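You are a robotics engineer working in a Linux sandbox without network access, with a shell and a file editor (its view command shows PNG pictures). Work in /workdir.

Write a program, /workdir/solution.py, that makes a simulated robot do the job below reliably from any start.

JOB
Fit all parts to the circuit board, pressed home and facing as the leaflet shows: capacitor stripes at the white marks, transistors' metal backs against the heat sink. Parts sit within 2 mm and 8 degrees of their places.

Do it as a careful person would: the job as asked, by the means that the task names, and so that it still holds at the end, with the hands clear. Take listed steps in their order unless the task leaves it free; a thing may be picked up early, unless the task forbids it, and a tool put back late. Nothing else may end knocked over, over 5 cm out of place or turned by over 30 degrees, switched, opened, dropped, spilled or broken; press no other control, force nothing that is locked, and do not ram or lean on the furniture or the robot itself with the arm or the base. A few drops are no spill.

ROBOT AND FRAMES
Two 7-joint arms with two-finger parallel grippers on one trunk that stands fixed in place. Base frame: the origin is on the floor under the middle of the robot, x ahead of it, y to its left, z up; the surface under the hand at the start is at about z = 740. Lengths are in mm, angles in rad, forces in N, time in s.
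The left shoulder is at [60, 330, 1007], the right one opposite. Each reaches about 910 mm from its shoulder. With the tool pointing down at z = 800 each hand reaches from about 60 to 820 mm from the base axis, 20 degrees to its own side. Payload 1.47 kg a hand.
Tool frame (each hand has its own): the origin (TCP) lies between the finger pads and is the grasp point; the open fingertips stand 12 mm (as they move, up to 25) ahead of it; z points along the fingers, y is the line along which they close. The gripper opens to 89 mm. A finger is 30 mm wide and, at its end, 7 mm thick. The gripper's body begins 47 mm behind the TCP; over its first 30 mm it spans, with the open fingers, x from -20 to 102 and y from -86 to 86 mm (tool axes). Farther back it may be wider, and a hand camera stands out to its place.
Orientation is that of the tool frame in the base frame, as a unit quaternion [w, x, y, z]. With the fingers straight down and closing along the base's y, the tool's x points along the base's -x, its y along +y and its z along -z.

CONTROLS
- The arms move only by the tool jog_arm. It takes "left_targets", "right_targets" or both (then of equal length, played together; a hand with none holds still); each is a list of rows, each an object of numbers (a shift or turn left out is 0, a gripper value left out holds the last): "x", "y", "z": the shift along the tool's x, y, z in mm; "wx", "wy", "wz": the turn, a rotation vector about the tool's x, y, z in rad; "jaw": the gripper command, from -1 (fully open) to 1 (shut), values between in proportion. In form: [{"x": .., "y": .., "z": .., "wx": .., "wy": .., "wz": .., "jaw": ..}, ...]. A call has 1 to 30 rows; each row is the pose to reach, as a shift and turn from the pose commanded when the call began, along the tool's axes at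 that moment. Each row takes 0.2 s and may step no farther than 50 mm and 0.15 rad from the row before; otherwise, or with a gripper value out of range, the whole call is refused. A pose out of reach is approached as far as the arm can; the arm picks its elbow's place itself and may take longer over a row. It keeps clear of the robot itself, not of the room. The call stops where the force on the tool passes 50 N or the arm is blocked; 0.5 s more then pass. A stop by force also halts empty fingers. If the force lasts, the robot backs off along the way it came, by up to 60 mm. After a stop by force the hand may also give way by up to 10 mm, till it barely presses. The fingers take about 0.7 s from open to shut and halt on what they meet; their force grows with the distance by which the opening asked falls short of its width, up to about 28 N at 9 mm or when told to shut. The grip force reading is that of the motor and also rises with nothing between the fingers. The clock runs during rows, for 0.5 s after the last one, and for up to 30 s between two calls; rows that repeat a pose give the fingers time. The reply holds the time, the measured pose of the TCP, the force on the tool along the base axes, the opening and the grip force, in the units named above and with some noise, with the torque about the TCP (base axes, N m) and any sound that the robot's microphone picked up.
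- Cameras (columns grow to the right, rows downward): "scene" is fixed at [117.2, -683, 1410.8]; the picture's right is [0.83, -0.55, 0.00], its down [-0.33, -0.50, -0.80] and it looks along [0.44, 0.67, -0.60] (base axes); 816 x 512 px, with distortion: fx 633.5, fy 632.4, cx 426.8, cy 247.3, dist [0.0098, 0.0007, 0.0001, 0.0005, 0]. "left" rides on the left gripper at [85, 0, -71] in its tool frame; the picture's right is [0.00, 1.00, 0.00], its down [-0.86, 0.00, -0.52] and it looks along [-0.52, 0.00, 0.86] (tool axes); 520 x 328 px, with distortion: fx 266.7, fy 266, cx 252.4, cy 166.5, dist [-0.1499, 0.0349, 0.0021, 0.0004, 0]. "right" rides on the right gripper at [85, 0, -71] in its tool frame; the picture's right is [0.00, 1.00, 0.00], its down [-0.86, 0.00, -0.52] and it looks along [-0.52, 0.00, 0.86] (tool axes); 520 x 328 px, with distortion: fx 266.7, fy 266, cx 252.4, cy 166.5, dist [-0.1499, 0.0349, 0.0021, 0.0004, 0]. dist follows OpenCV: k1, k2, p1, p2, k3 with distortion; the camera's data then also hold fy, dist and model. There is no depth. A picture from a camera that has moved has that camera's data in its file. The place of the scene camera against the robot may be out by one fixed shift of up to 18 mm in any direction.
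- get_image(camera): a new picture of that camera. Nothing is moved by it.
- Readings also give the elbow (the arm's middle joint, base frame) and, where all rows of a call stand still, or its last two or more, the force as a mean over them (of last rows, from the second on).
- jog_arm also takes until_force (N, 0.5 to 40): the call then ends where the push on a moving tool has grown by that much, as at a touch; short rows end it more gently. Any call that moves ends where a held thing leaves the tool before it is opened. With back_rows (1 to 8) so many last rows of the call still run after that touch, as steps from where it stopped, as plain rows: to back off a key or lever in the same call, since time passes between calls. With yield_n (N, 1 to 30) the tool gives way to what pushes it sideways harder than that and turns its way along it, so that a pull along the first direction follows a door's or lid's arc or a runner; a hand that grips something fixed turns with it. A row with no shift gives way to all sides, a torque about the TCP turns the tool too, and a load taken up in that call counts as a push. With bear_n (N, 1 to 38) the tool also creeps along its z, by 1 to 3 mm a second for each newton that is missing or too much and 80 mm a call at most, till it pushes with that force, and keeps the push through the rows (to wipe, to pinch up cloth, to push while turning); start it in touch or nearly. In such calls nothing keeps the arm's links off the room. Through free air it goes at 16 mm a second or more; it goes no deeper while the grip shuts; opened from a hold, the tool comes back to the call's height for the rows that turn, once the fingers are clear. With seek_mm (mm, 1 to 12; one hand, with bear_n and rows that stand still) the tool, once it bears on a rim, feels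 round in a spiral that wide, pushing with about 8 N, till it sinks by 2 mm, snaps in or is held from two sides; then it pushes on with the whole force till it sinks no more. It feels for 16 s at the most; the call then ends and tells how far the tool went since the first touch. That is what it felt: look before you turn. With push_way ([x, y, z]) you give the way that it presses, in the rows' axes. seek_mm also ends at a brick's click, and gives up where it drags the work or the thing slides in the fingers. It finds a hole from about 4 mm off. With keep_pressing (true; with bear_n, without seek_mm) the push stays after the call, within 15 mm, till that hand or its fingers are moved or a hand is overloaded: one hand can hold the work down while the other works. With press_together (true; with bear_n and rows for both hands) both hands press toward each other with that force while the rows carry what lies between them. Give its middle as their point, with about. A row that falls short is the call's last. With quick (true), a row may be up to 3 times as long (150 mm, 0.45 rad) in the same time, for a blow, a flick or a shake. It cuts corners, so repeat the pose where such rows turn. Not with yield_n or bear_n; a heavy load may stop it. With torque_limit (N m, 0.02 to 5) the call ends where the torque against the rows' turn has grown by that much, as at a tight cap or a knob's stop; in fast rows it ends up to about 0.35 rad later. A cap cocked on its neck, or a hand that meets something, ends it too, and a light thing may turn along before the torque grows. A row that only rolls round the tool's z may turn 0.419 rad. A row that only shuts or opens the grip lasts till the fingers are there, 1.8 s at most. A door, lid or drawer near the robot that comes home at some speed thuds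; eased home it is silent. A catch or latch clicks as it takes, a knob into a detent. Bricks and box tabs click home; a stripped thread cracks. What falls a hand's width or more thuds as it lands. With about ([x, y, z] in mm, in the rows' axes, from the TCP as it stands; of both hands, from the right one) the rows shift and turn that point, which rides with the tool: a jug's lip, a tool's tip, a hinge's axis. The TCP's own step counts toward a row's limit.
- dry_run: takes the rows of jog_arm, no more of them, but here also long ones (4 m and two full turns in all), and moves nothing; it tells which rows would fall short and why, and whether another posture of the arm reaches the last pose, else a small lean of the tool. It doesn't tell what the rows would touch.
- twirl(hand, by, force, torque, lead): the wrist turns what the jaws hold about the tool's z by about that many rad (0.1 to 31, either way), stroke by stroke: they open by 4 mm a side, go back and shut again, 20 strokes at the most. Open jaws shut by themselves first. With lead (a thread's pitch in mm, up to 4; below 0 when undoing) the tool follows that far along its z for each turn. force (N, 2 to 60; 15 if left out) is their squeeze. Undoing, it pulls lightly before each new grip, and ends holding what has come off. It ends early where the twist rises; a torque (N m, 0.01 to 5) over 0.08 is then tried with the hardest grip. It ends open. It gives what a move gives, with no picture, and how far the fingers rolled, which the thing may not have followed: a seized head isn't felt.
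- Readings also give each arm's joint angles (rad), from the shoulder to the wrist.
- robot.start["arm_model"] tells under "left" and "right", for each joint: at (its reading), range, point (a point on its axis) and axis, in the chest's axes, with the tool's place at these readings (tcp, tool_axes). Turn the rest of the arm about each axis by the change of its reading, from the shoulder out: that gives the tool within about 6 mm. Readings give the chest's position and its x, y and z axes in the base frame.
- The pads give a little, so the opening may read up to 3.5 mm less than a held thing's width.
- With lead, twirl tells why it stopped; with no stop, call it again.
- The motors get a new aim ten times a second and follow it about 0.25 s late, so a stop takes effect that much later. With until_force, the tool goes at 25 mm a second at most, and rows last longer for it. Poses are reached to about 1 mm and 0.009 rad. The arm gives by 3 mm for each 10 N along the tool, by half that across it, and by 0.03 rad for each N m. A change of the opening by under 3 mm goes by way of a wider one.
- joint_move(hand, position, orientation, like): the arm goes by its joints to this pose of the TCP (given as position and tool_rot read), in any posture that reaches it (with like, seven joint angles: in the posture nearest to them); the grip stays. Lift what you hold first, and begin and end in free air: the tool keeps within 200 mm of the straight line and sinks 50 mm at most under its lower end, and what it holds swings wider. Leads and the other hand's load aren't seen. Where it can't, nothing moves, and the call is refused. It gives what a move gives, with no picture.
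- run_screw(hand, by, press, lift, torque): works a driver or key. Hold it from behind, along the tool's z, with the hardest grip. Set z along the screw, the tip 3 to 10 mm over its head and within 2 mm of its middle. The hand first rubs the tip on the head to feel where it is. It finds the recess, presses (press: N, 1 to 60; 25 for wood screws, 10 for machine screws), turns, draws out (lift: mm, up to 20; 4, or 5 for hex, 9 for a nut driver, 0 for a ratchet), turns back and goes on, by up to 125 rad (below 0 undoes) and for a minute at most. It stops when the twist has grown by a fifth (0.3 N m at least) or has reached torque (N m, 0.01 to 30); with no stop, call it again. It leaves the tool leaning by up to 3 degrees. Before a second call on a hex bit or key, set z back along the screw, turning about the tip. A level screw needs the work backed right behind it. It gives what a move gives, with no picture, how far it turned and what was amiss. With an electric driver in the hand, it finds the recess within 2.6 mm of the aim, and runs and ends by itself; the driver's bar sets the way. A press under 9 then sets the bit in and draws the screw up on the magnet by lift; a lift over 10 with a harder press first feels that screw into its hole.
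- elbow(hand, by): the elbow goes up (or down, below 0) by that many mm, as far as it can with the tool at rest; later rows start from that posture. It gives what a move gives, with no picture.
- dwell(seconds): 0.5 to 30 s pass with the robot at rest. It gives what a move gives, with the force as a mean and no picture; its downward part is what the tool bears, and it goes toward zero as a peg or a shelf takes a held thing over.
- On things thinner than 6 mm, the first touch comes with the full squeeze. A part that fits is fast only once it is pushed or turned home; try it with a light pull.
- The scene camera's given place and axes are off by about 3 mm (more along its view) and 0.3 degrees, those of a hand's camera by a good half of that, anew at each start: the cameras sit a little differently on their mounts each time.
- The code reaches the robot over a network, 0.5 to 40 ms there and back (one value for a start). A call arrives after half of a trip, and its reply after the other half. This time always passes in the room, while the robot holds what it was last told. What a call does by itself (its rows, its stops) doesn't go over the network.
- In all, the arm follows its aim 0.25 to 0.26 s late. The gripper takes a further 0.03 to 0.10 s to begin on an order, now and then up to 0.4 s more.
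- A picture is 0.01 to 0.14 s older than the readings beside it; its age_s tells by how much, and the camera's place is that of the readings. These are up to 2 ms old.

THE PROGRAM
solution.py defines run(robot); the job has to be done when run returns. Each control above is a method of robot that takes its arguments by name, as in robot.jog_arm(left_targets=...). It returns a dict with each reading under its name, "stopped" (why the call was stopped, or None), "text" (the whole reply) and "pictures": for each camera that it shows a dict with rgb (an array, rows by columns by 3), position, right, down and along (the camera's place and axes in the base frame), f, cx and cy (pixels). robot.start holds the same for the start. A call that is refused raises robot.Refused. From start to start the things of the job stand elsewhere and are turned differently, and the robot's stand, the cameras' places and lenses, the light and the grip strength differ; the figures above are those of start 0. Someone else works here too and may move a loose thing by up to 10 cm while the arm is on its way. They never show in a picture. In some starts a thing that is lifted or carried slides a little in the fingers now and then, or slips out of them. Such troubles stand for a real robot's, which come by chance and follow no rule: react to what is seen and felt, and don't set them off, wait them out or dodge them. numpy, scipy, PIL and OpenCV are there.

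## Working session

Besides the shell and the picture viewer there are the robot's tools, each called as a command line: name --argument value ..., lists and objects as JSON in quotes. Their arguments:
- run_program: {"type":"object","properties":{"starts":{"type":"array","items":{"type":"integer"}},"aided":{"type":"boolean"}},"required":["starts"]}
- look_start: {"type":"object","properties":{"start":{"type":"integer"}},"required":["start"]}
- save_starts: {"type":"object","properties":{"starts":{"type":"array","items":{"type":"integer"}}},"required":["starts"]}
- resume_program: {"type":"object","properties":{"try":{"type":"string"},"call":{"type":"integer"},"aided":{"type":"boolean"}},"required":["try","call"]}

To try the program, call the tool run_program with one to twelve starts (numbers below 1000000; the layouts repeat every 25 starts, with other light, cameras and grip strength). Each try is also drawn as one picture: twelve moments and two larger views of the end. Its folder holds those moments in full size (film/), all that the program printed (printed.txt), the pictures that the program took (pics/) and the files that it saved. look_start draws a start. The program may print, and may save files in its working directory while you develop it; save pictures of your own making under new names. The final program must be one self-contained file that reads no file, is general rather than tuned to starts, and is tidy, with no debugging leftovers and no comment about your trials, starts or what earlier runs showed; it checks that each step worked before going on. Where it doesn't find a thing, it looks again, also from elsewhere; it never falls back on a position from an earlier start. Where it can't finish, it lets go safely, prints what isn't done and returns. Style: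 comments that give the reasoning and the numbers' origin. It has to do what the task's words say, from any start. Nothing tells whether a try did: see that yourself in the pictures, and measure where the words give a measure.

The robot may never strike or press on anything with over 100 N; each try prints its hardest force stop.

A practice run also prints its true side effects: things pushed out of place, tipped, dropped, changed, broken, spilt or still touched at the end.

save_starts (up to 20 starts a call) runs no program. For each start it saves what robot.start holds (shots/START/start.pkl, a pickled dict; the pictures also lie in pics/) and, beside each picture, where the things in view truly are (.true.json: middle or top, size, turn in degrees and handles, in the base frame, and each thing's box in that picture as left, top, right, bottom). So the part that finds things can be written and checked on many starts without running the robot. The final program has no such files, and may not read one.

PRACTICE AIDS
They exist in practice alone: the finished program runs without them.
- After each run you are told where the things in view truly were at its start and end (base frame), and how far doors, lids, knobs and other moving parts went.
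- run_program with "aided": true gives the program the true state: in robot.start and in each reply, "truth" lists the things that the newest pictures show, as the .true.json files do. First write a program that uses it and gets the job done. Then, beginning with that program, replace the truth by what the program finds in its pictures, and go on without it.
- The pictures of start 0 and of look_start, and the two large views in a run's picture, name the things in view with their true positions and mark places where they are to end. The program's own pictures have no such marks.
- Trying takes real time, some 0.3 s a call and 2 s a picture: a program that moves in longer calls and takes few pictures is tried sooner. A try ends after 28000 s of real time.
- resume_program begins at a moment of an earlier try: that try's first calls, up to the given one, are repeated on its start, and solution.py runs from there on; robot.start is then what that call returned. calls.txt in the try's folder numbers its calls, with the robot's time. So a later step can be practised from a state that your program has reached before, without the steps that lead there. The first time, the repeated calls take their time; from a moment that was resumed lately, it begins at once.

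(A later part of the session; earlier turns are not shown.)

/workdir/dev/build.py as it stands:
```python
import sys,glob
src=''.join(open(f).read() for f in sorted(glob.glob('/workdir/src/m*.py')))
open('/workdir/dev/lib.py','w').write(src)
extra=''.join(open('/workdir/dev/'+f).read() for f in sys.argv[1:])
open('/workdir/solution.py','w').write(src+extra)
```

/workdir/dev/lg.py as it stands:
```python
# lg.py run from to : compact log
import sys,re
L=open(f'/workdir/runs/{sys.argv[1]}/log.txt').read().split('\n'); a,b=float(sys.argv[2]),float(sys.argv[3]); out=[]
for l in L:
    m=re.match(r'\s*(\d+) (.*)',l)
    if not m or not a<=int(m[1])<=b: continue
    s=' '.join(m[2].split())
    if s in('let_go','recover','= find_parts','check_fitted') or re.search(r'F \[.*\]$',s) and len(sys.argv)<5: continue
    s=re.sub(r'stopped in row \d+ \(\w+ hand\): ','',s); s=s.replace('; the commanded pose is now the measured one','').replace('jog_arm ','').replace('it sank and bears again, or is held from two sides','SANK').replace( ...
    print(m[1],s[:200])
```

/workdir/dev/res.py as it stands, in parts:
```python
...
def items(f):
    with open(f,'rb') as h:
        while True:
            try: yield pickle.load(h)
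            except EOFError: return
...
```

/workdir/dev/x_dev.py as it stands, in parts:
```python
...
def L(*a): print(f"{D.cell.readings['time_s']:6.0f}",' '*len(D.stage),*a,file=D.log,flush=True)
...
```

```bash
cd /workdir; cat src/m7*.py; sed -n 100,202p src/m3*.py
```

```text
# ---------------------------------------------------------------- choosing grasps
# A grasp is the tool's pose in the part's frame, the width held and a cost. Costs are in
# one loose unit: 1 is about what a lean of 35 degrees or a 4 mm shallow grip adds in risk.

GRASP = np.dtype([("pose", float, (4, 4)), ("width", float), ("cost", float)])
PASS_COST = 2.5  # of handing a part from one hand to the other
ABOVE = 52.0  # so high over its home, a part's pins clear the heat sink, the tallest part
PICK_SPARE, RELEASE_SPARE = 2.5, 1.3  # the least that each finger stands off a part when the hand is open


def grasp_list(rows):
    return np.array(rows, GRASP).view(np.recarray)


def joined(*lists):
    return np.concatenate(lists).view(np.recarray)


def with_costs(grasps, cost):
    grasps = grasps.copy()
    grasps.cost = cost
    return grasps


def sample(grasps, count):
    """Some of the grasps that are possible: the cheapest, and others of every sort."""
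    grasps = grasps[np.isfinite(grasps.cost)]
    order = np.argsort(grasps.cost)
    return grasps[np.r_[order[:count // 4], RANDOM.permutation(order[count // 4:])][:count]]


def hands(T, widths, spare):
    """The boxes of hands at these tool poses, with all that they sweep when opened by spare a side."""
    boxes = np.empty((len(T), len(hand_boxes(OPEN)), 4, 4))
    for width in set(widths):
        boxes[widths == width] = placed(T[widths == width], hand_boxes(width, width + 2 * spare))
    return boxes


def without_clashes(kind, grasps):
    """Nothing but the pads may touch the part; its boxes are up to 1.5 mm too large where it is round."""
    return grasps[gaps(hands(grasps.pose, grasps.width + 3.2, 0)[:, :4], kind.boxes, 1) > 0]


@functools.cache
def square_grasps(kind):
    """Grasps on opposite faces: every 15 degrees round each closing axis, at several depths and side shifts."""
    rows = []
    for axis, width, bulk, extra in kind.holds:
        points = (np.indices((9, 9, 9)).reshape(3, -1).T / 4 - 1) * bulk[3, :3] @ bulk[:3, :3].T
        points = points[abs(points @ axis) < 0.01]
        for z in turn(rad(np.arange(0, 360, 15))[:, None] * axis) @ (X if abs(axis[2]) > 0.5 else Z):
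            R = facing(z, np.cross(axis, z))
            across, _, along = (points @ R).T
            half, deep = across.max(), 2 * along.max()
            sides = [0, 17, -17, 36, -36] if half > 40 else [0] + [
                s * (half + PAD_HALF - covered) for covered in (7, 10, 14, 19) if covered < 2 * half - 3 for s in (1, -1)]
            for side, depth in itertools.product(sides, {*np.minimum([5.5, 7, 9, 12, 16, 21], deep + 4), deep - 1.6, deep - 2.3}):
                end = depth - deep / 2
                inside = np.minimum(np.minimum(end - along, along - end + 30), PAD_HALF - abs(across - side))
                if inside.max() > np.clip(deep - 2.5, 1, 3.5) and depth < 30:
                    touched = points[inside > 0]
                    length = np.sqrt(12 * touched.var(0).sum()) + 0.1
                    lever = norm(bulk[:3, 3] + touched.mean(0) - kind.middle)
                    cost = extra + 4 / inside.max() + 6 / length + lever / 40
                    T = pose(R, bulk[:3, 3] + R @ (side, 0, end - tip(width)))
                    rows += [(T, width, cost), (T @ pose(turn(np.pi * Z)), width, cost)]
    return without_clashes(kind, grasp_list(rows))


def rough_grasps(part):
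    """Grasps from above on whatever sticks out, for a part whose faces can't be got at. It will turn in them."""
    kind, rows = part.kind, []
    points = np.r_[kind.edges[:, :3], kind.points[kind.few]]
    # The headings count from the part's most level axis, so that some of them are square to it.
    level = part.pose[:3, np.argmin(abs(part.pose[2, :3]) - 0.3 * Y * (kind.radius > 50))]
    leans = np.r_[0, (14, 24, 34, 44) + RANDOM.uniform(-5, 5, 4)]  # by chance, so that another call finds others
    turns = turn(np.arctan2(level[1], level[0]) * Z) @ downward_turns(leans, 90 if kind.radius > 50 else 15)
    sides = (0, 20, -20, 42, -42) if kind.radius > 50 else (0, 9, -9, 16, -16)
    depths = 2.7 * 1.3 ** (np.arange(8) + np.r_[0, RANDOM.uniform(-0.5, 0.5, 7)])
    for R in part.pose[:3, :3].T @ turns[abs(turns[:, 2, 1]) < 0.4]:
        p = (points - kind.middle) @ R
        for side, depth in itertools.product(sides, depths):
            end = p[:, 2].min() + depth
            inside = np.minimum(end - p[:, 2], PAD_HALF - abs(p[:, 0] - side))
            near, firm = p[inside > -1, 1], p[inside > min(2.5, depth / 2)]
            # The widest points must lie well inside the pads, and so nearly opposite that friction holds.
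            if len(firm) and max(5, np.ptp(near) - 1) < np.ptp(firm[:, 1]) < 70:
                contacts = [firm[s * firm[:, 1] > (s * firm[:, 1]).max() - 0.7] for s in (1, -1)]
                a, b = (contact.mean(0) for contact in contacts)
                sharp = 6 / (1 + max(np.ptp(contact[:, 0]) for contact in contacts))  # two corners skid off the pads
                width, skew = np.ceil(np.ptp(near)), norm((a - b)[::2]) / (a - b)[1]
                T = pose(R, kind.middle + R @ (side, (near.max() + near.min()) / 2, end - tip(width)))
                rows += [(T, width, 2.7 + sharp + 8 * skew + 10 / depth + norm(a + b) / 40)] * int(skew < 0.6)
    return grasp_list(rows)


def lean(T):
    return np.arccos(np.clip(-T[..., 2, 2], -1, 1))


def hovering(arm, T):
    """The pose that a hand comes to a grasp from: above all loose parts, and easier to reach."""
    return shift(15 * Z + 15 * unit((arm.shoulder - T[..., :3, 3]) * (1, 1, 0))) @ T @ shift(-55 * Z)


def reach_costs(arm, P, grasps, picking, obstacles):
    """What it costs to pick up or to fit a part at P with these grasps; inf where it can't be done.

    obstacles: sets of boxes, each with the least gap that the open hand must leave to it.
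    """
    T = P @ grasps.pose
    most_lean, spare, before = (62, PICK_SPARE, hovering(arm, T)) if picking else (48, RELEASE_SPARE, shift(ABOVE * Z) @ T)
    cost = np.where(lean(T) < rad(most_lean), grasps.cost + (lean(T) / rad(35)) ** 2, np.inf)
    for boxes, least in obstacles:
        k = np.flatnonzero(np.isfinite(cost))
        if len(k) and len(boxes):
            near = boxes[gaps(boxes[:, None], box(*(P[:3, 3, None] + [-330, 330]))[None], 1) < 1]
            gap = gaps(hands(T[k], grasps.width[k], spare), near, 4)
            cost[k] += np.where(gap > least, 0.06 * (4 - gap) ** 2 + 3 * (gap < 1), np.inf)
    # Solving for the joints is slow, so only the 150 best and 350 others are tried.
    k = np.argsort(cost)[:np.isfinite(cost).sum()]
    k = np.r_[k[:150], RANDOM.permutation(k[150:])[:350]]
    total, awkward = np.full(len(cost), np.inf), np.zeros(len(cost))
    for poses in (T, before):
        q, more = arm.solve(poses[k])
        awkward[k] += more / 2
        k = k[np.isfinite(more) & (gaps(arm.links(q), obstacles[0][0], 15) >= 15)]
    total[k] = cost[k] + awkward[k]
    return total


def passing_costs(givers, takers):
    """For each pair of grasps, the taker's cost plus that of passing; inf where the jaws would meet."""
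    def jaws(grasps):
        boxes = grasps.pose @ shift((tip(grasps.width)[:, None] - 20) * Z)
        boxes[:, 3, :3] = np.array([PAD_HALF, 6.5, 20]) + grasps.width[:, None] / 2 * Y
        return boxes[:, None]

    i, j = np.indices((len(givers), len(takers))).reshape(2, -1)
    # The hands' bodies need their fingers to point at least 70 degrees apart.
    apart = np.arccos(np.clip((givers.pose[i, :3, 2] * takers.pose[j, :3, 2]).sum(1), -1, 1))
    gap = np.full(len(i), -1.0)
    k = np.flatnonzero(apart > rad(70))
    gap[k] = gaps(jaws(givers)[i[k]], jaws(takers)[j[k]], 5)
    cost = PASS_COST + takers.cost[j] + 0.1 * (5 - gap) ** 2 + 0.3 * abs(apart - rad(105))
    return np.where(gap > 1.8, cost, np.inf).reshape(len(givers), len(takers))


class Plan:
    """The ways to bring a part of one kind to one home, as things stand on the board."""

    def __init__(self, cell, kind, home):
        self.cell, self.kind, self.home = cell, kind, home
        self.hard = np.concatenate([cell.fixed()] + [p.boxes() for p in cell.parts if p.fitted])
        self.grasps, self.known_takers = square_grasps(kind), {}
        self.fitters = {arm: sample(with_costs(self.grasps, self.fitting_costs(arm, self.grasps).min(0)), 160)
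                        for arm in cell.arms}

    def fitting_costs(self, arm, grasps, least=1.2):
        """Of pressing the part home with these grasps, for each way that it may face."""
        off_centre = norm(apply(grasps.pose, 18 * Z)[:, :2], axis=1) / 40
        return np.array([reach_costs(arm, self.home @ way, grasps, False, [(self.hard, least)]) + off_centre
                         for way in self.kind.ways])

    def takers(self, arm):
        """Grasps with which this arm may take the part over: to fit it, or to hand it back."""
        if arm not in self.known_takers:
            grasps = sample(self.grasps, 400)
            back = passing_costs(grasps, self.fitters[arm.other]).min(1, initial=np.inf)
            self.known_takers[arm] = joined(self.fitters[arm], sample(with_costs(grasps, grasps.cost + back), 140))
        return self.known_takers[arm]

    def picks(self, arm, part, grasps, least):
        """Those of the grasps that pick the part up, the best first, with the cost of the whole way home."""
        # The fingers may brush other loose parts aside.
        hard = np.concatenate([self.hard, arm.other.resting_room()])
        costs = reach_costs(arm, part.pose, grasps, True, [(hard, least), (self.cell.loose(part), -4)])
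        grasps = sample(with_costs(grasps, costs), 400)
        onward = self.fitting_costs(arm, with_costs(grasps, 0)).min(0)
        if len(grasps) and (grasps.cost + onward).min() > 4:
            onward = np.minimum(onward, passing_costs(grasps, self.takers(arm.other)).min(1, initial=np.inf))
        # A part that can't be brought home from where it lies can still be laid down elsewhere.
        grasps.cost += np.minimum(onward, 15)
        return grasps[np.argsort(grasps.cost)]

    def best_pick(self, part):
        """The arm and the grasp to pick the part up with. Grasps like those that failed on it cost more."""
        best = None
        # Where nothing else will do, the fingers may graze the bench; the force guard stops them.
        for rough, least in [(False, 1.2), (True, 1.2), (False, 0.2)] + [(True, 0.2), (True, -0.5)] * 3:
            if best and (best[1].cost < 14 or least < 1):
                break
            grasps = rough_grasps(part) if rough else self.grasps
            for failed in part.failed_grasps:
                grasps = with_costs(grasps, grasps.cost + 3 * (abs(grasps.pose[:, :3, 1] @ failed[:3, 1]) > 0.9)
                                    * (1 + (grasps.pose[:, :3, 2] @ failed[:3, 2] > 0.9)) / 2)
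            for arm in self.cell.arms:
                for grasp in self.picks(arm, part, grasps, least)[:1]:
                    if not best or grasp.cost < best[1].cost:
                        best = arm, grasp
        if not best:
            raise Setback("no hand can get at it")
        return best

    def handover(self, giver, held):
        """The best taker's grasp for a part held so, and the part's pose for the handover; or None."""
        takers = self.takers(giver.other)
        takers = with_costs(takers, passing_costs(held, takers)[0])
        takers = takers[np.isfinite(takers.cost)]
        takers = takers[gaps(hands(takers.pose, takers.width, 4), hands(held.pose, held.width, 4)[0], 2) > 1.5]
        for taker in takers[np.argsort(takers.cost)][:12]:
            P = meeting_pose(giver, held[0], taker, self.kind)
            if P is not None:
                return taker, P
        return None


def stations(holder, count):
    """A choice of places for the hands to meet, and their costs.

    As a part may slip, the best are low over the nearer foam pad, far from the board and the bench's edge.
    """
    places = np.array(list(itertools.product((-130, -70, -10, 40), (-250, -195, -100, 0, 100, 195, 250),
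                                             (70, 95, 130, 180))), float)
    x, y, z = places.T
    floor = support(places)
    cost = (z / 100 + np.maximum(0, -x) / 130 + 1.3 * (floor > FOAM_TOP) + 0.2 * (floor < FOAM_TOP)
            + abs(y - holder.tool[1, 3]) / 700)
    k = RANDOM.choice(len(places), count, p=np.exp(-cost) / np.exp(-cost).sum())
    return places[k], cost[k]


def meeting_pose(giver, given, taken, kind):
    """A pose of the part in which both arms reach their grasps, each coming from its own side; or None."""
    a, b = given.pose[:3, 2], taken.pose[:3, 2]
    # Turned so, the fingers form a V that opens upward; it may also lean and swivel.
    V = facing(-giver.sign * Y, -Z) @ facing(a - b, a + b + (0.003, 0.002, 0.001)).T
    leans = np.arange(0, 360, 30) if norm(a + b) < 0.8 else np.arange(-60, 61, 20)
    R = np.array([turn(rad(swivel) * Z) @ turn(rad(tip_over) * X) @ turn(rad(roll) * Y) @ V
                  for swivel in (-30, 0, 30) for tip_over in (-20, 0, 20) for roll in leans])
    places, cost = stations(giver, 300)
    R = RANDOM.choice(R, len(places))
    P = pose(R, places - R @ kind.middle)
    obstacles, bodies = giver.cell.obstacles(), []
    for arm, grasp, back in ((giver.other, taken, 60), (giver, given, 60), (giver.other, taken, 0), (giver, given, 0)):
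        T = P @ grasp.pose @ shift(-back * Z)
        q, awkward = arm.solve(T)
        body = arm.body(q, T, hand_boxes(grasp.width, grasp.width + 12))
        keep = np.isfinite(awkward) & (gaps(body, obstacles, 25) > 24)
        P, cost, bodies = P[keep], (cost + awkward / 2 + lean(T) ** 2 / 8)[keep], [b[keep] for b in bodies + [body]]
    # The last five boxes are the wrist and the links.
    cost[np.minimum(gaps(bodies[2][:, -5:], bodies[3]), gaps(bodies[3][:, -5:], bodies[2])) < 20] = np.inf
    return P[cost.argmin()] if np.isfinite(cost).any() else None
        ring = cv2.GaussianBlur((0.25 + 0.75 * (d < r) - (d < r / 2)).astype(np.float32), (0, 0), 0.3 / step)
        grey = picture.sample(level_grid(centre, wide, wide))[0][..., ::2].mean(2, dtype=np.float32)
        match = cv2.matchTemplate(grey, ring, cv2.TM_CCOEFF_NORMED)
        _, best, _, (i, j) = cv2.minMaxLoc(match)
        if best > 0.65 and 0 < min(i, j) and max(i, j) < len(match) - 1:
            di, dj = ((a - c) / (2 * (a + c - 2 * best) - 1e-9)
                      for a, _, c in (match[j, i - 1:i + 2], match[j - 1:j + 2, i]))
            indices.append(k)
            pixels.append(picture.project(centre + np.array([i + di, j + dj, 0]) * step - reach * (X + Y)))
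    return np.array(indices, int), np.array(pixels).reshape(-1, 2)


def calibrate(arm, pictures):
    """Fits the camera's place on its mount and the board's pose to the rings in the pictures.

    Returns the number of pictures that agree with the result. Angles are scaled by the
    200 mm viewing distance, so that all ten unknowns are in mm. A roll of the camera looks
    much like a turn of the board; by the task it is under 0.2 degrees, so it is held small.
    """
    base, stiffness = arm.base, np.repeat([0.05, 0.4, 2.0], [4, 3, 3])

    def poses(x):
        return base @ pose(turn(x[3] / 200 * Z), x[:3]), pose(turn(x[7:] / 200), x[4:7])

    def errors(x):
        b, m = poses(x)
        return [p.project(RING_POINTS[k], inv(b) @ p.reported @ m) - at for p, k, at in seen]

    def residuals(x):
        return np.r_[np.concatenate(errors(x)).ravel() * weights, stiffness * x]

    x, seen = np.zeros(10), []
    for reach in (2.0, 1.5):
        seen = [(p, *find_rings(p, ring_pattern_shift(p) if reach == 2 else 0, reach)) for p in pictures]
        seen = [s for s in seen if len(s[1]) >= 6]
        if not seen:
            return 0
        weights = 1.0
        for _ in range(4):
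            x = gauss_newton(residuals, x, 2)
            weights = 1 / np.hypot(1, np.concatenate(errors(x)).ravel() / 0.5)
        arm.set_frames(*poses(x))
    return sum(np.median(norm(e, axis=1)) < 0.8 for e in errors(x))


def board_print(pictures, boxes):
    """The board's print, tracks and rings from straight above, two pixels a mm; 0 where these boxes hide them."""
    grid = level_grid((0, 0, 0), np.arange(-96, 96.1, 0.5), np.arange(-140, 140.1, 0.5))
    total = np.zeros(grid.shape[:2], np.float32)
    for picture in pictures:
        grey = colour_features(picture.sample(grid)[0])[..., 0]
        seen = cv2.erode(np.float32(picture.in_sight(grid[::4, ::4] + 0.5 * Z, boxes)), np.ones((3, 3), np.uint8))
        total += np.clip(grey - cv2.GaussianBlur(grey, (0, 0), 2.5), -0.15, 0.15) * cv2.resize(seen, total.shape[::-1])
    return total


def board_movement(before, now):
    """How the board has moved between two such views (by up to 20 mm and 5 degrees), and their correlation."""
    best, (rows, columns), reach = (np.eye(4), 0.0), before.shape, 40
    for degrees in np.arange(-5, 5.1, 0.25):
        turned = cv2.warpAffine(before, cv2.getRotationMatrix2D((columns // 2, rows // 2), -degrees, 1), (columns, rows))
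        match = cv2.matchTemplate(now, turned[reach:-reach, reach:-reach], cv2.TM_CCORR_NORMED)
        _, value, _, (i, j) = cv2.minMaxLoc(match)
        if value > best[1]:
            best = pose(turn(rad(degrees) * Z), np.array([i - reach, j - reach, 0]) / 2), value
    return best


def find_leaflet(pictures):
    """The pose of the leaflet's foot: pale paper just inside its outline, wood just outside."""
    foot, side = np.linspace(-200, 200, 21), np.linspace(15, 120, 8)
    inner = [(0, y, 5) for y in foot] + [(0, s * 205, z) for s in (1, -1) for z in side]
    outer = [(0, y, -6) for y in foot] + [(0, s * 217, z) for s in (1, -1) for z in side]
    points = np.array(inner + outer) @ LEAFLET_LEAN.T
    signs = np.repeat([1.0, -1.0], len(inner))
    maps = []
    for p in pictures:
        f = colour_features(cv2.blur(p.rgb, (3, 3)))
        paper = np.clip((0.3 - abs(f[..., 1]) - abs(f[..., 2])) / 0.1, -1, 1)
        maps.append(paper * (f[..., 0] > np.median(f[..., 0]) - 0.6))  # the dark fingers say nothing

    def poses(x):
        return pose(turn(x[:, 2:] / 200 * Z), np.c_[x[:, :2], np.full(len(x), TABLE)])

    def score(x):
        at = apply(poses(x), points)
        return sum(cv2.remap(m, p.project(at).astype(np.float32), None, cv2.INTER_LINEAR) @ signs
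                   for p, m in zip(pictures, maps))

    x = RANDOM.uniform((140, -300, -70), (400, 300, 70), (4000, 3))
    for spread in (25, 12, 6, 3, 1.5):
        best = x[np.argsort(-score(x))[:30]]
        x = np.r_[best, np.repeat(best, 15, 0) + RANDOM.normal(0, spread, (450, 3)) * (0.5, 2, 0.7)]
    scores = score(x)
    return poses(x)[scores.argmax()], scores.max() / len(points)


def colour_balance(pictures):
    """How a camera's colours are off, from the pink foam pads, which are large and plain."""
    steps = np.arange(-80, 81, 10.0)
    points = np.concatenate([level_grid(pad, steps, steps) for pad in FOAM_PADS])
    pink = np.concatenate([p.sample(points)[0][p.in_sight(points)] for p in pictures])
    return np.median(colour_features(pink), 0) - (5.05, 0.34, 0.05)
```

```bash
cd /workdir; python3 - <<'E'
import re,json,glob
import numpy as np
cur=None;L={}
for l in open('truth.txt'):
    if l.startswith('---'): cur=int(l.split()[2]); L[cur]=[]; continue
    m=re.match(r'(.{18}) \[(.*?)\] \[(.*?)\] (\S+) (\S+) \[(.*?)\]',l)
    L[cur].append((m[1].strip(),np.array(eval(m[2])),int(m[4]),int(m[5])))
for s,th in L.items():
    tr=[t for t in th if t[0].startswith('power') and t[3]==0]
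    fx=[t for t in th if t[0].startswith('circ')]
    if fx: o=fx[0][1][:2]
    else:
        o=None
    print(s,o,' | '.join(f"{t[0][:5]} {t[1][:2]-(o if o is not None else 0)} z{t[1][2]} y{t[2]} t{t[3]}" for t in th if t[3]<25 and t[0][:5] in('capac','choke','relay','screw','yello','orang') and (t[2]%90 not in(0,1,89))))
E
cat dev/res.py dev/exp.py
```

```text
0 [545 -39] relay [-116 -137] z768 y-145 t0
1 None relay [ 765 -348] z768 y-18 t0
2 [595  61] relay [-143  -60] z768 y81 t0
3 None relay [ 453 -339] z768 y48 t0
4 [545  11] relay [-183 -124] z768 y-95 t0
5 [545 -39] relay [-132 -147] z768 y170 t0
6 [445 -39] relay [-163 -109] z768 y-88 t0
7 [545  61] 
8 [445 -39] relay [-185 -153] z768 y22 t0
9 [495  11] relay [-147 -285] z768 y-79 t0
10 [445 -39] 
11 [495  11] capac [  55 -214] z776 y-78 t0
12 [595  11] relay [-131 -234] z769 y72 t9
13 None 
14 [545 -89] relay [-160 -118] z768 y33 t0
15 [545 -39] capac [ 125 -294] z770 y-158 t10 | relay [-172 -262] z768 y-15 t0
16 [545  61] 
17 [545 -39] relay [ 116 -194] z768 y2 t0
18 [445 -39] relay [ 162 -107] z757 y27 t0
19 [495  11] relay [159 -52] z757 y-34 t0 | screw [-126  259] z763 y-107 t3
20 [545 -39] relay [-177 -161] z768 y-166 t0
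21 [545  61] 
22 None relay [ 803 -121] z769 y105 t8
23 None relay [ 517 -125] z768 y-78 t0
24 [445  61] 
import sys,pickle,base64,os,glob
# res.py TRY tag [count]: builds solution.py for resume_program
def items(f):
    with open(f,'rb') as h:
        while True:
            try: yield pickle.load(h)
            except EOFError: return
if __name__=='__main__':
    S=[s for s in items(f'/workdir/runs/{sys.argv[1]}/states.pkl') if s['tag']==sys.argv[2]][0]
    os.system('python3 /workdir/dev/build.py x_dev.py')
    open('/workdir/solution.py','a').write(f"STATE={base64.b64encode(pickle.dumps(S))!r}\nSTOP_AFTER={int(sys.argv[3]) if len(sys.argv)>3 else 99}\n")
    print('call',S['n'])
# exp.py x_file.py run[,run] : builds solution.py for an experiment that starts from the stored surveys
import sys,os,glob,pickle,base64
sys.path.insert(0,'/workdir/dev')
from res import items
SS={}
for run in sys.argv[2].split(','):
    for d in glob.glob(f'/workdir/runs/{run}_start*'):
        if os.path.exists(d+'/states.pkl'): SS[int(d.split('start')[1])]=next(items(d+'/states.pkl'))
os.system(f'python3 /workdir/dev/build.py x_dev.py x_exp.py {sys.argv[1]}')
open('/workdir/solution.py','a').write(f"STATES={base64.b64encode(pickle.dumps(SS))!r}\n"); print(sorted(SS))
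```

```bash
cd /workdir; grep -A4 "start 24" truth.txt; grep -n "capacitor" runs/021_start49/log.txt | head -30 | cut -c1-170; cat dev/x_exp.py; ls runs/021_start49/pics | head -5;  python3 dev/lg.py 021_start49 2190 2570 all | cut -c1-150 | grep -v "^[0-9]* \(st \|look_at\|search\|found\)" | tail -22;  python3 dev/lg.py 021_start36 1989 2024 all | cut -c1-150
```

```text
--- start 24 16
capacitor          [504, -105, 777] [25, 25, 38] 90 0 [758, 796] 
capacitor          [603, -237, 752] [25, 25, 38] 153 90 [735, 770] 
capacitor          [625, -261, 752] [25, 25, 38] -83 90 [735, 770] 
choke coil         [632, -1, 756] [26, 16, 35] 27 141 [734, 778] 
5:    73    found capacitor [  59. -166.   11.] ERR[0.2 0.1 1.1] yaw-3 tilt1(0)
6:    73    found capacitor [ 157. -301.  -18.] ERR[ 0.8 -0.7  0.2] yaw-1 tilt0(90)
7:    73    found capacitor [ 184. -322.  -18.] ERR[ 0.7  0.7 -0. ] yaw-6 tilt2(90)
163:   507  fill ######## capacitor1 cpu 49 real 347 call 317
164:   507    look_at capacitor [  59. -166.   11.] z[-0.01  0.01  1.  ]
165:   521     = locate capacitor q1.49 c2.32[2.4 2.  2.4] o0.52 lead314 d[-0.1  0.4 -0.1] 5.8deg ERR[0.1 0.6 1. ] yaw2 tilt2(0)
173:   557    search capacitor 4 pictures 0.9
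174:   557     found capacitor [  59. -165.   11.] ERR[0.2 0.5 0.8] yaw-1 tilt2(0)
175:   557     look_at capacitor [  59. -165.   11.] z[-0.03 -0.02  1.  ]
176:   564      = locate capacitor q1.54 c2.32[1.9 2.4 2.5] o0.54 lead142 d[-0.1 -0.2 -0.2] 4.3deg ERR[0.1 0.3 0.6] yaw3 tilt2(0)
185:   588    look_at capacitor [ 157. -301.  -18.] z[-0.47 -0.88 -0.  ]
186:   600     = locate capacitor q1.71 c2.16[2.1 1.9 2.4] o0.60 lead447 d[-0.1  0.6  0.7] 1.9deg ERR[0.5 1.2 0.6] yaw-2 tilt1(90)
188:   600     = locate capacitor q1.51 c2.10[2.3 2.3 1.6] o0.53 lead86 d[-0.2  1.   0.4] 5.7deg ERR[0.6 0.3 0.7] yaw0 tilt2(90)
212:   690    = locate capacitor q1.53 c1.99[2.1 1.8 2. ] o0.53 lead409 d[-0.6  0.3 -0.6] 1.8deg ERR[-0.6  0.3 -0.5] yaw1 tilt1(1)
214:   690  fill ######## capacitor2 cpu 55 real 452 call 423
215:   690    look_at capacitor [ 183. -321.  -17.] z[ 0.99  0.12 -0.02]
216:   705     = locate capacitor q1.45 c2.23[2.2 2.3 2.1] o0.51 lead425 d[ 0.2 -0.2  0. ] 1.0deg ERR[0.8 1.1 0.7] yaw-3 tilt1(90)
240:   794    = locate capacitor q1.60 c1.75[2.2 1.3 1.7] o0.56 lead217 d[-0.1 -0.  -0.5] 1.7deg ERR[-0.1  0.1 -0.4] yaw1 tilt1(0)
242:   794  fill ######## capacitor3 cpu 58 real 510 call 486
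243:   794    look_at capacitor [  59. -168.   16.] z[-0.   -0.02  1.  ]
244:   806     = locate capacitor q1.37 c2.32[2.5 2.4 1.7] o0.48 lead70 d[-0.3  1.5 -5.2] 0.8deg ERR[-0.  -0.4  0.4] yaw3 tilt1(1)
252:   841    search capacitor 4 pictures 0.9
253:   841     found capacitor [  59. -166.   11.] ERR[0.1 0.3 0.9] yaw-1 tilt1(1)
254:   841     look_at capacitor [  59. -166.   11.] z[-0.02  0.03  1.  ]
255:   848      = locate capacitor q1.39 c1.94[2.4 2.  1.4] o0.49 lead252 d[-0.1  0.1 -0.6] 3.7deg ERR[0.  0.5 0.3] yaw2 tilt-0(1)
263:   880    search capacitor 4 pictures 0.9
264:   880     found capacitor [  59. -165.   11.] ERR[-0.1  0.5  0.9] yaw0 tilt1(1)
265:   880     look_at capacitor [  59. -165.   11.] z[-0.02  0.04  1.  ]
266:   890      = locate capacitor q1.45 c2.19[2.4 2.  2. ] o0.51 lead286 d[ 0.1 -0.  -0.6] 2.5deg ERR[-0.1  0.6  0.3] yaw-1 tilt-1(1)
274:   922    search capacitor 4 pictures 0.9

# ===== experiment: skips the survey with a stored state =====
import base64
def start_from_state(robot):
    SS=pickle.loads(base64.b64decode(STATES)); pos=np.array(robot.start['pictures']['scene']['position'])
    num,S=min(SS.items(),key=lambda s:norm(np.array(s[1]['start']['pictures']['scene']['position'])-pos)); D.num=num
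    def survey(cell):
        for a in cell.arms: a.draw_elbow_in()
        K={k.name:k for k in cell.kinds}; cell.bench=np.r_[BENCH,ROOM]; cell.leaflet=S['leaflet']; cell.unexplored=S['unexplored']
        for a in cell.arms: b,m,a.balance,_=S['arms'][a.side]; a.set_frames(b,m)
        for name,T,home in S['parts']: cell.parts.append(Part(K[name],T))
    Cell.survey=survey
    global fill; f=fill
    def fill(cell,kind,home):
        if not wanted(num,kind,home): return None
        r=f(cell,kind,home); D.setbacks.append(f'[{kind.name}: {r}]'); return None
def true_now(arm,kind):
    r=D.cell.robot.get_image(camera=arm.side); D.n+=1
    b=D.cell.right.base[:3,3]; b0=np.r_[np.round((b[:2]-[45,11])/50)*50+[45,11],770.]
    ts=[t for t in r.get('truth',[]) if NAMES.get(t['name'])==kind.name]; at=(arm.tool)[:3,3]+b0
    fx=[(np.array(t['centre'])-b0).round(1).tolist()+[t['yaw'],t['tilt']] for t in r.get('truth',[]) if 'fixt' in t['name']]
    if not ts: return f'TRUE none {fx}'
    t=min(ts,key=lambda t:norm(at-t['centre']))
    return f"TRUE {(np.array(t['centre'])-b0).round(1)} yaw{t['yaw']} tilt{t['tilt']} fix{fx}"
_bd=bear_down
def bear_down(arm,*a,**k):
    r=_bd(arm,*a,**k); L('   ',true_now(arm,arm.held.kind),f"tool tilt {np.degrees(Rotation.from_matrix((arm.tool@arm.grip)[:3,:3]).as_rotvec()).round(1)}"); return r
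_run2=run
def run(robot):
    start_from_state(robot); _run2(robot)
000_left.json
000_left.png
000_right.json
000_right.png
000_scene.json
2456 locate capacitor q1.33 c2.27[2.5 2.1 2.1] o0.46 lead233 d[-0.4 0.9 -5.9] 6.7deg ERR[0.5 1.2 0.7] yaw-1 tilt3(0)
2456 pick_up left w25.0 cost0.6 z[0 -0 -1] y[1 0.3 0 ] tip[0 -0 3.3] lean3
2469 close_on width 24.8 of 25.0 off [0.8 -0.2 -0.5]
2470 #1486 left F [0.9, -0.4, -0.9] w 24.8 [58.6 -164.2 -4.4] FORCE
2474 #1488 left F [1.4, 0.1, 1.8] w 31.7 [61.6 -163.1 3.7] FORCE
2480 #1491 left F [5.2, -0.4, -1.0] w 24.7 [61.7 -164.3 1.7] FORCE
2487 SETBACK it could not be lifted
2500 locate capacitor q1.50 c2.02[1.6 1.9 2.5] o0.53 lead455 d[-28.9 -0.5 -12 ] 90.9deg ERR[0.6 0.3 0.7] yaw-0 tilt0(90)
2500 pick_up left w25.0 cost5.0 z[1 -0 0] y[-0 -1 0] tip[5 -0 -0.5] lean3
2512 close_on width 25.0 of 25.0 off [0.1 0.1 0.1]
2516 inspect left
2530 fit_in_hand q1.36 c2.15[2.1 2 2.3 2.1] o0.47 lead304 d[-0.8 0.4 0.8] 8.0deg w25.3 y[0.14 -0.99 0 ]
2530 inspect ERR[0.6 -0.4 0.7] yaw1 tilt-1(117)
2530 hand_over from left w25.0 cost3.9 z[0 -0 -1] y[1 0 0] tip[0 0 22] at [36 -184 84]
2544 close_on width 24.9 of 25.0 off [0.2 -0.1 -0.2]
2550 inspect right
2564 fit_in_hand q1.32 c1.58[1.6 1.2 1.6 1.9] o0.46 lead427 d[0.2 -0.7 0.1] 4.8deg w25.2 y[1 -0.08 0 ]
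2564 inspect ERR[1.1 0.5 0.8] yaw0 tilt1(44)
2564 press_home right lean2
2566 #1541 joint_move right F [-0.4, 0.0, 0.2] w 24.9 [-23.5 -181.1 71.6]
2568 #1542 joint_move right F [0.0, 0.5, 0.4] w 24.9 [-41 -219.7 93 ]
2570 #1543 joint_move right F [0.2, -0.2, 0.4] w 24.5 [-1.8 0 51.7]
1989 locate capacitor q1.53 c2.13[2.3 2.1 1.9] o0.53 lead131 d[-0.3 -0 -0.1] 6.1deg ERR[3.5 3.9 0.7] yaw-3 tilt1(0)
1989 pick_up right w25.0 cost0.6 z[0 -0 -1] y[-0.9 -0.5 0 ] tip[0 -0 3.3] lean1
1993 st True q1.30 c2.17[2.2] o0.45 lead0
1998 close_on width 24.9 of 25.0 off [0 -0.7 -1.1]
1999 #1191 right F [-2.6, -1.8, -2.1] w 24.9 [54.3 -212.8 -6.3] FORCE
2003 #1193 right F [-1.1, 1.9, 4.0] w 30.2 [53 -216.1 2.7] FORCE
2013 inspect right
2024 fit_in_hand q1.50 c1.84[1.3 2 2 1.9] o0.52 lead412 d[-3.7 -0.2 -2.8] 5.1deg w25.0 y[-0.9 -0.43 -0 ]
2024 inspect ERR[3.4 4.5 1 ] yaw4 tilt0(41)
2024 press_home right lean3
```

```bash
cd /workdir; grep -h board_movement runs/021_*/log.txt | awk '{for(i=1;i<=NF;i++) if($i ~ /^m[0-9]/){m=substr($i,2); v=substr($(i+1),2); s=$(i+2)}; print s, (m>2?"moved":"still"), v}' | sort | awk '{k=$1" "$2; a[k]=a[k]" "$3} END{for(k in a) print k, a[k]}' | cut -c1-700; grep board_movement runs/021_*/log.txt | awk '{for(i=1;i<=NF;i++) if($i ~ /^m[0-9]/){m=substr($i,2)}; if(m+0>1.6) print}' | cut -c5-170; python3 dev/lg.py 021_start31 990 1290 | cut -c1-140 | head -50; cat src/m0*.py | sed -n 95,169p
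```

```text
check_fitted still  0.24 0.24 0.25 0.28 0.29 0.29 0.29 0.29 0.30 0.31 0.31 0.31 0.32 0.32 0.32 0.32 0.33 0.33 0.33 0.34 0.34 0.34 0.35 0.35 0.36 0.36 0.36 0.37 0.37 0.37 0.37 0.38 0.38 0.39 0.39 0.39 0.40 0.41 0.41 0.42 0.42 0.42 0.42 0.42 0.42 0.43 0.43 0.44 0.44 0.45 0.45 0.45 0.45 0.46 0.46 0.46 0.46 0.47 0.47 0.48 0.48 0.48 0.48 0.48 0.49 0.51 0.52 0.52 0.53 0.53 0.53 0.53 0.54 0.55 0.55 0.56 0.57 0.58 0.59 0.60 0.60 0.61 0.62 0.62 0.62 0.62 0.62 0.63 0.63 0.63 0.63 0.64 0.64 0.65 0.65 0.65 0.65 0.66 0.66 0.66 0.67 0.68 0.69 0.69 0.69 0.69 0.70 0.71 0.73 0.73 0.75 0.75 0.75 0.75 0.76 0.76 0.76 0.76 0.77 0.77 0.77 0.77 0.77 0.78 0.78 0.78 0.79 0.79 0.80 0.80 0.80 0.80 0.81 0.81 0.82 0.82 
press_home moved  0.23 0.23 0.23 0.23 0.23 0.30
check_fitted moved  0.40 0.55
press_home still  0.24 0.24 0.25 0.26 0.28 0.28
/021_start36/log.txt:  1267    = board_movement [-2.  -3.5] -0.50deg m4.7 v0.55 check_fitted [([493.0, 8.0], -90.0)]
/021_start36/log.txt:  2059    = board_movement [-4.  -1.5] -0.50deg m5.0 v0.40 check_fitted [([489.0, 6.0], -91.0)]
/021_start47/log.txt:  2587    = board_movement [-7.  4.] -3.50deg m11.0 v0.28 press_home [([688.0, 65.0], -94.0)]
/021_start5/log.txt:  2043    = board_movement [-3.5  2.5] -2.25deg m6.1 v0.23 press_home [([542.0, -36.0], -92.0)]
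/021_start5/log.txt:  2089    = board_movement [-3.   2.5] -2.25deg m5.6 v0.23 press_home [([542.0, -36.0], -92.0)]
/021_start5/log.txt:  2136    = board_movement [-3.5  2.5] -2.25deg m6.1 v0.23 press_home [([542.0, -36.0], -92.0)]
/021_start5/log.txt:  2179    = board_movement [-3.   2.5] -2.25deg m5.6 v0.23 press_home [([542.0, -36.0], -92.0)]
/021_start5/log.txt:  2427    = board_movement [-3.5  2.5] -2.00deg m5.8 v0.23 press_home [([542.0, -36.0], -92.0)]
/021_start5/log.txt:  2559    = board_movement [-3.   2.5] -2.25deg m5.6 v0.30 press_home [([542.0, -36.0], -92.0)]
994 locate terminal q1.38 c2.21[2.2 2.1 2.2] o0.48 lead309 d[0.7 0.3 0.5] 0.8deg ERR[-0.4 0.2 2.6] yaw1 tilt-2(53)
994 pick_up left w26.0 cost3.3 z[0.7 0 -0.7] y[0 1 0] tip[6.5 0 20.6] lean7
998 st True q0.45 c1.73[1.7] o0.16 lead0
1004 close_on width 26.1 of 26.0 off [-0.5 0.5 -1 ]
1006 #585 DROP [array([151., 272., -20])] [0.0, 88.7] the held thing left the tool;
1006 SETBACK it slipped out of the fingers
1020 search terminal 4 pictures 0.9
1020 found terminal [152 287 -22] ERR[-0.5 0.8 0.5] yaw0 tilt-1(90)
1020 look_at terminal [152 287 -22] z[-1 -0.04 0.03]
1029 locate terminal q1.24 c1.71[1.3 1.7 2 ] o0.43 lead40 d[-0.4 -0.7 0.2] 1.3deg ERR[-1 0.2 0.6] yaw0 tilt-2(90)
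1037 locate terminal q1.21 c1.79[1.1 2.1 2 1.8] o0.42 lead101 d[-0.1 -0.5 0.8] 1.3deg ERR[-0.6 0.4 1.3] yaw1 tilt-1(90)
1037 pick_up left w26.0 cost4.9 z[1 0 0] y[-0 1 0] tip[3 0 -8.5] lean2
1044 st True q1.41 c1.91[1.9] o0.49 lead0
1049 close_on width 25.9 of 26.0 off [0.2 -0.7 -0.1]
1053 inspect left
1069 fit_in_hand q1.69 c1.96[1.2 2.4 2.3 2 ] o0.59 lead381 d[0.7 -0.9 0.7] 1.2deg w26.2 y[-0.01 1 -0 ]
1069 inspect ERR[-0.1 0 0.2] yaw0 tilt0(132)
1069 hand_over from left w26.0 cost3.9 z[0 0 -1] y[0 -1 0] tip[0.5 0 11 ] at [-10 256 89]
1083 close_on width 25.8 of 26.0 off [0.2 0.4 -0.3]
1089 inspect right
1104 fit_in_hand q1.63 c1.86[1.3 1.8 1.7 2.3] o0.57 lead516 d[-0.4 0.3 -1.3] 0.2deg w26.1 y[0 -1 0]
1104 inspect ERR[-0.6 -2 2.5] yaw-0 tilt1(42)
1104 press_home right lean0
1109 #649 joint_move DROP [array([-52., 85., 10])] [89.0, 0.0] stopped (right hand): the held thing left the tool; the comm
1109 SETBACK it slipped out of the fingers
1126 search terminal 4 pictures 0.9
1126 found terminal [-0 -207 6] ERR[-0.4 2.5 -0.4] yaw-127 tilt-2(90)
1126 look_at terminal [-0 -207 6] z[0.05 1 0.04]
1141 locate terminal q1.64 c1.94[1.9 1.7 2.1] o0.58 lead420 d[0.8 -2.1 1.1] 2.6deg ERR[0.4 0.4 0.8] yaw161 tilt-0(90)
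1141 pick_up right w14.0 cost4.7 z[0 1 -0] y[-1 -0 -0] tip[0 8 -8.5] lean1
1145 st True q1.09 c2.13[2.1] o0.38 lead0
1150 close_on width 14.2 of 14.0 off [-0.5 0.2 -0 ]
1154 inspect right
1167 fit_in_hand q1.62 c1.39[0.1 2.1 2.1 0.6] o0.57 lead380 d[0.5 0.1 -0.7] 0.6deg w14.5 y[-1 -0 0]
1167 inspect ERR[-1.8 -1.3 1.1] yaw-0 tilt1(115)
1167 hand_over from right w26.0 cost3.9 z[0 0 -1] y[0 -1 0] tip[0.5 0 12.5] at [-10 -256 89]
1180 close_on width 26.2 of 26.0 off [0.2 -0.6 -0.4]
1186 inspect left
1201 #703 joint_move DROP [array([41., -251., 3])] [0.1, 88.7] stopped (left hand): the held thing left the tool; the comma
1201 SETBACK it slipped out of the fingers
1214 search terminal 4 pictures 0.9
1214 found terminal [39 -177 1] ERR[-0.2 -0.5 0.8] yaw-1 tilt0(90)
1214 look_at terminal [39 -177 1] z[-0.67 -0.74 -0.01]
1222 locate terminal q1.73 c2.34[2.3 2.1 2.4] o0.61 lead261 d[0.1 0.1 0.2] 1.9deg ERR[-0.1 -0.4 1.1] yaw-0 tilt2(90)
1222 pick_up left w26.0 cost4.9 z[-1 0 -0] y[0 1 0] tip[-4.4 0 -8.5] lean2
1229 st True q0.54 c2.26[2.3] o0.19 lead0
1235 close_on width 26.0 of 26.0 off [0.1 -0.5 -0.2]
1238 inspect left
1252 fit_in_hand q1.66 c1.79[2.4 1.7 1.3 1.3] o0.58 lead653 d[-2 -0.5 0.9] 1.5deg w26.3 y[0 1 0.01]
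1252 inspect ERR[0.7 -0.3 0.1] yaw-0 tilt0(109)
    ends = np.array([x, y, z], float)
    b = shift(ends.mean(1))
    b[3] = *abs(ends[:, 1] - ends[:, 0]) / 2, stuff
    return b


def placed(T, boxes):
    """Boxes moved by a pose, or by each of a stack of poses."""
    out = np.empty(np.broadcast_shapes(T.shape[:-2] + (1, 4, 4), boxes.shape))
    out[..., :3, :] = T[..., None, :3, :3] @ boxes[..., :3, :]
    out[..., :3, 3] += T[..., None, :3, 3]
    out[..., 3, :] = boxes[..., 3, :]
    return out


def gaps(A, B, far=30.0):
    """For each set of boxes in the stack A, its least gap to the boxes B (up to far).

    B is one set or a stack like A. The gap is the widest one along the fifteen
    separating axes: never more than the true distance, and below 0 on overlap.
    """
    most = max(1, 100000 // max(1, A.shape[1] * B.shape[-3] + 10))
    if len(A) > most:  # in portions, to keep the memory small
        return np.concatenate([gaps(A[k:k + most], B if B.ndim == 3 else B[k:k + most], far)
                               for k in range(0, len(A), most)])
    least = np.full(len(A), float(far))
    span_a, span_b = ((abs(S[..., :3, :3]) @ S[..., 3, :3, None])[..., 0] for S in (A, B))
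    near = True
    for k in range(3):
        apart = abs(A[..., :, None, k, 3] - B[..., None, :, k, 3])
        near = near & (apart - span_a[..., :, None, k] - span_b[..., None, :, k] < far)
    n, i, j = np.nonzero(near)
    a, b = A[n, i], B[j] if B.ndim == 3 else B[n, j]
    C = a[:, :3, :3].swapaxes(1, 2) @ b[:, :3, :3]
    t = (b[:, None, :3, 3] - a[:, None, :3, 3]) @ a[:, :3, :3]
    own, other = np.broadcast_to(np.eye(3), C.shape), C.swapaxes(1, 2)
    crossed = unit(np.cross(own[:, :, None], other[:, None]).reshape(-1, 9, 3) + 1e-7)
    axes = np.concatenate([own, other, crossed], 1)
    wide = (abs(axes @ t.swapaxes(1, 2)) - abs(axes) @ a[:, 3, :3, None]
            - abs(axes @ C) @ b[:, 3, :3, None])
    np.minimum.at(least, n, wide.max((1, 2)))
    return least


def cast(eye, rays, boxes):
    """How far unit rays from eye go till they meet a box (10 m at most), and that box's material."""
    rays, depth, stuff = np.float32(rays.T), np.full(len(rays), 1e4, np.float32), np.zeros(len(rays), int)
    for b in np.float32(boxes):
        to, reach = b[:3, 3] - np.float32(eye), norm(b[3, :3])
        k = np.flatnonzero(to @ rays > (np.sqrt(to @ to - reach ** 2) if to @ to > reach ** 2 else -np.inf))
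        if len(k):
            slope = 1 / (b[:3, :3].T @ rays[:, k] + 1e-9)
            middle, half = (to @ b[:3, :3])[:, None] * slope, b[3, :3, None] * abs(slope)
            enter, leave = (middle - half).max(0), (middle + half).min(0)
            hit = (enter < leave) & (enter > 0) & (enter < depth[k])
            depth[k[hit]], stuff[k[hit]] = enter[hit], b[3, 3]
    return depth, stuff


def gauss_newton(residuals, x, rounds=4):
    for _ in range(rounds):
        r = residuals(x)
        J = np.array([(residuals(x + 1e-3 * e) - r) / 1e-3 for e in np.eye(len(x))]).T
        x = x - np.linalg.lstsq(J, r, rcond=None)[0]
    return x


def spread_out(features, cost, count, taken=(), enough=1.0):
    """Indices of cheap candidates whose features differ from each other's and from those taken."""
    chosen, taken = [], list(taken)
    for _ in range(min(count, len(cost))):
        apart = np.min([norm(features - t, axis=1) for t in taken] + [np.full(len(cost), enough)], 0)
        chosen.append(int(np.argmax(apart - 0.25 * cost)))
        taken.append(features[chosen[-1]])
    return chosen
```

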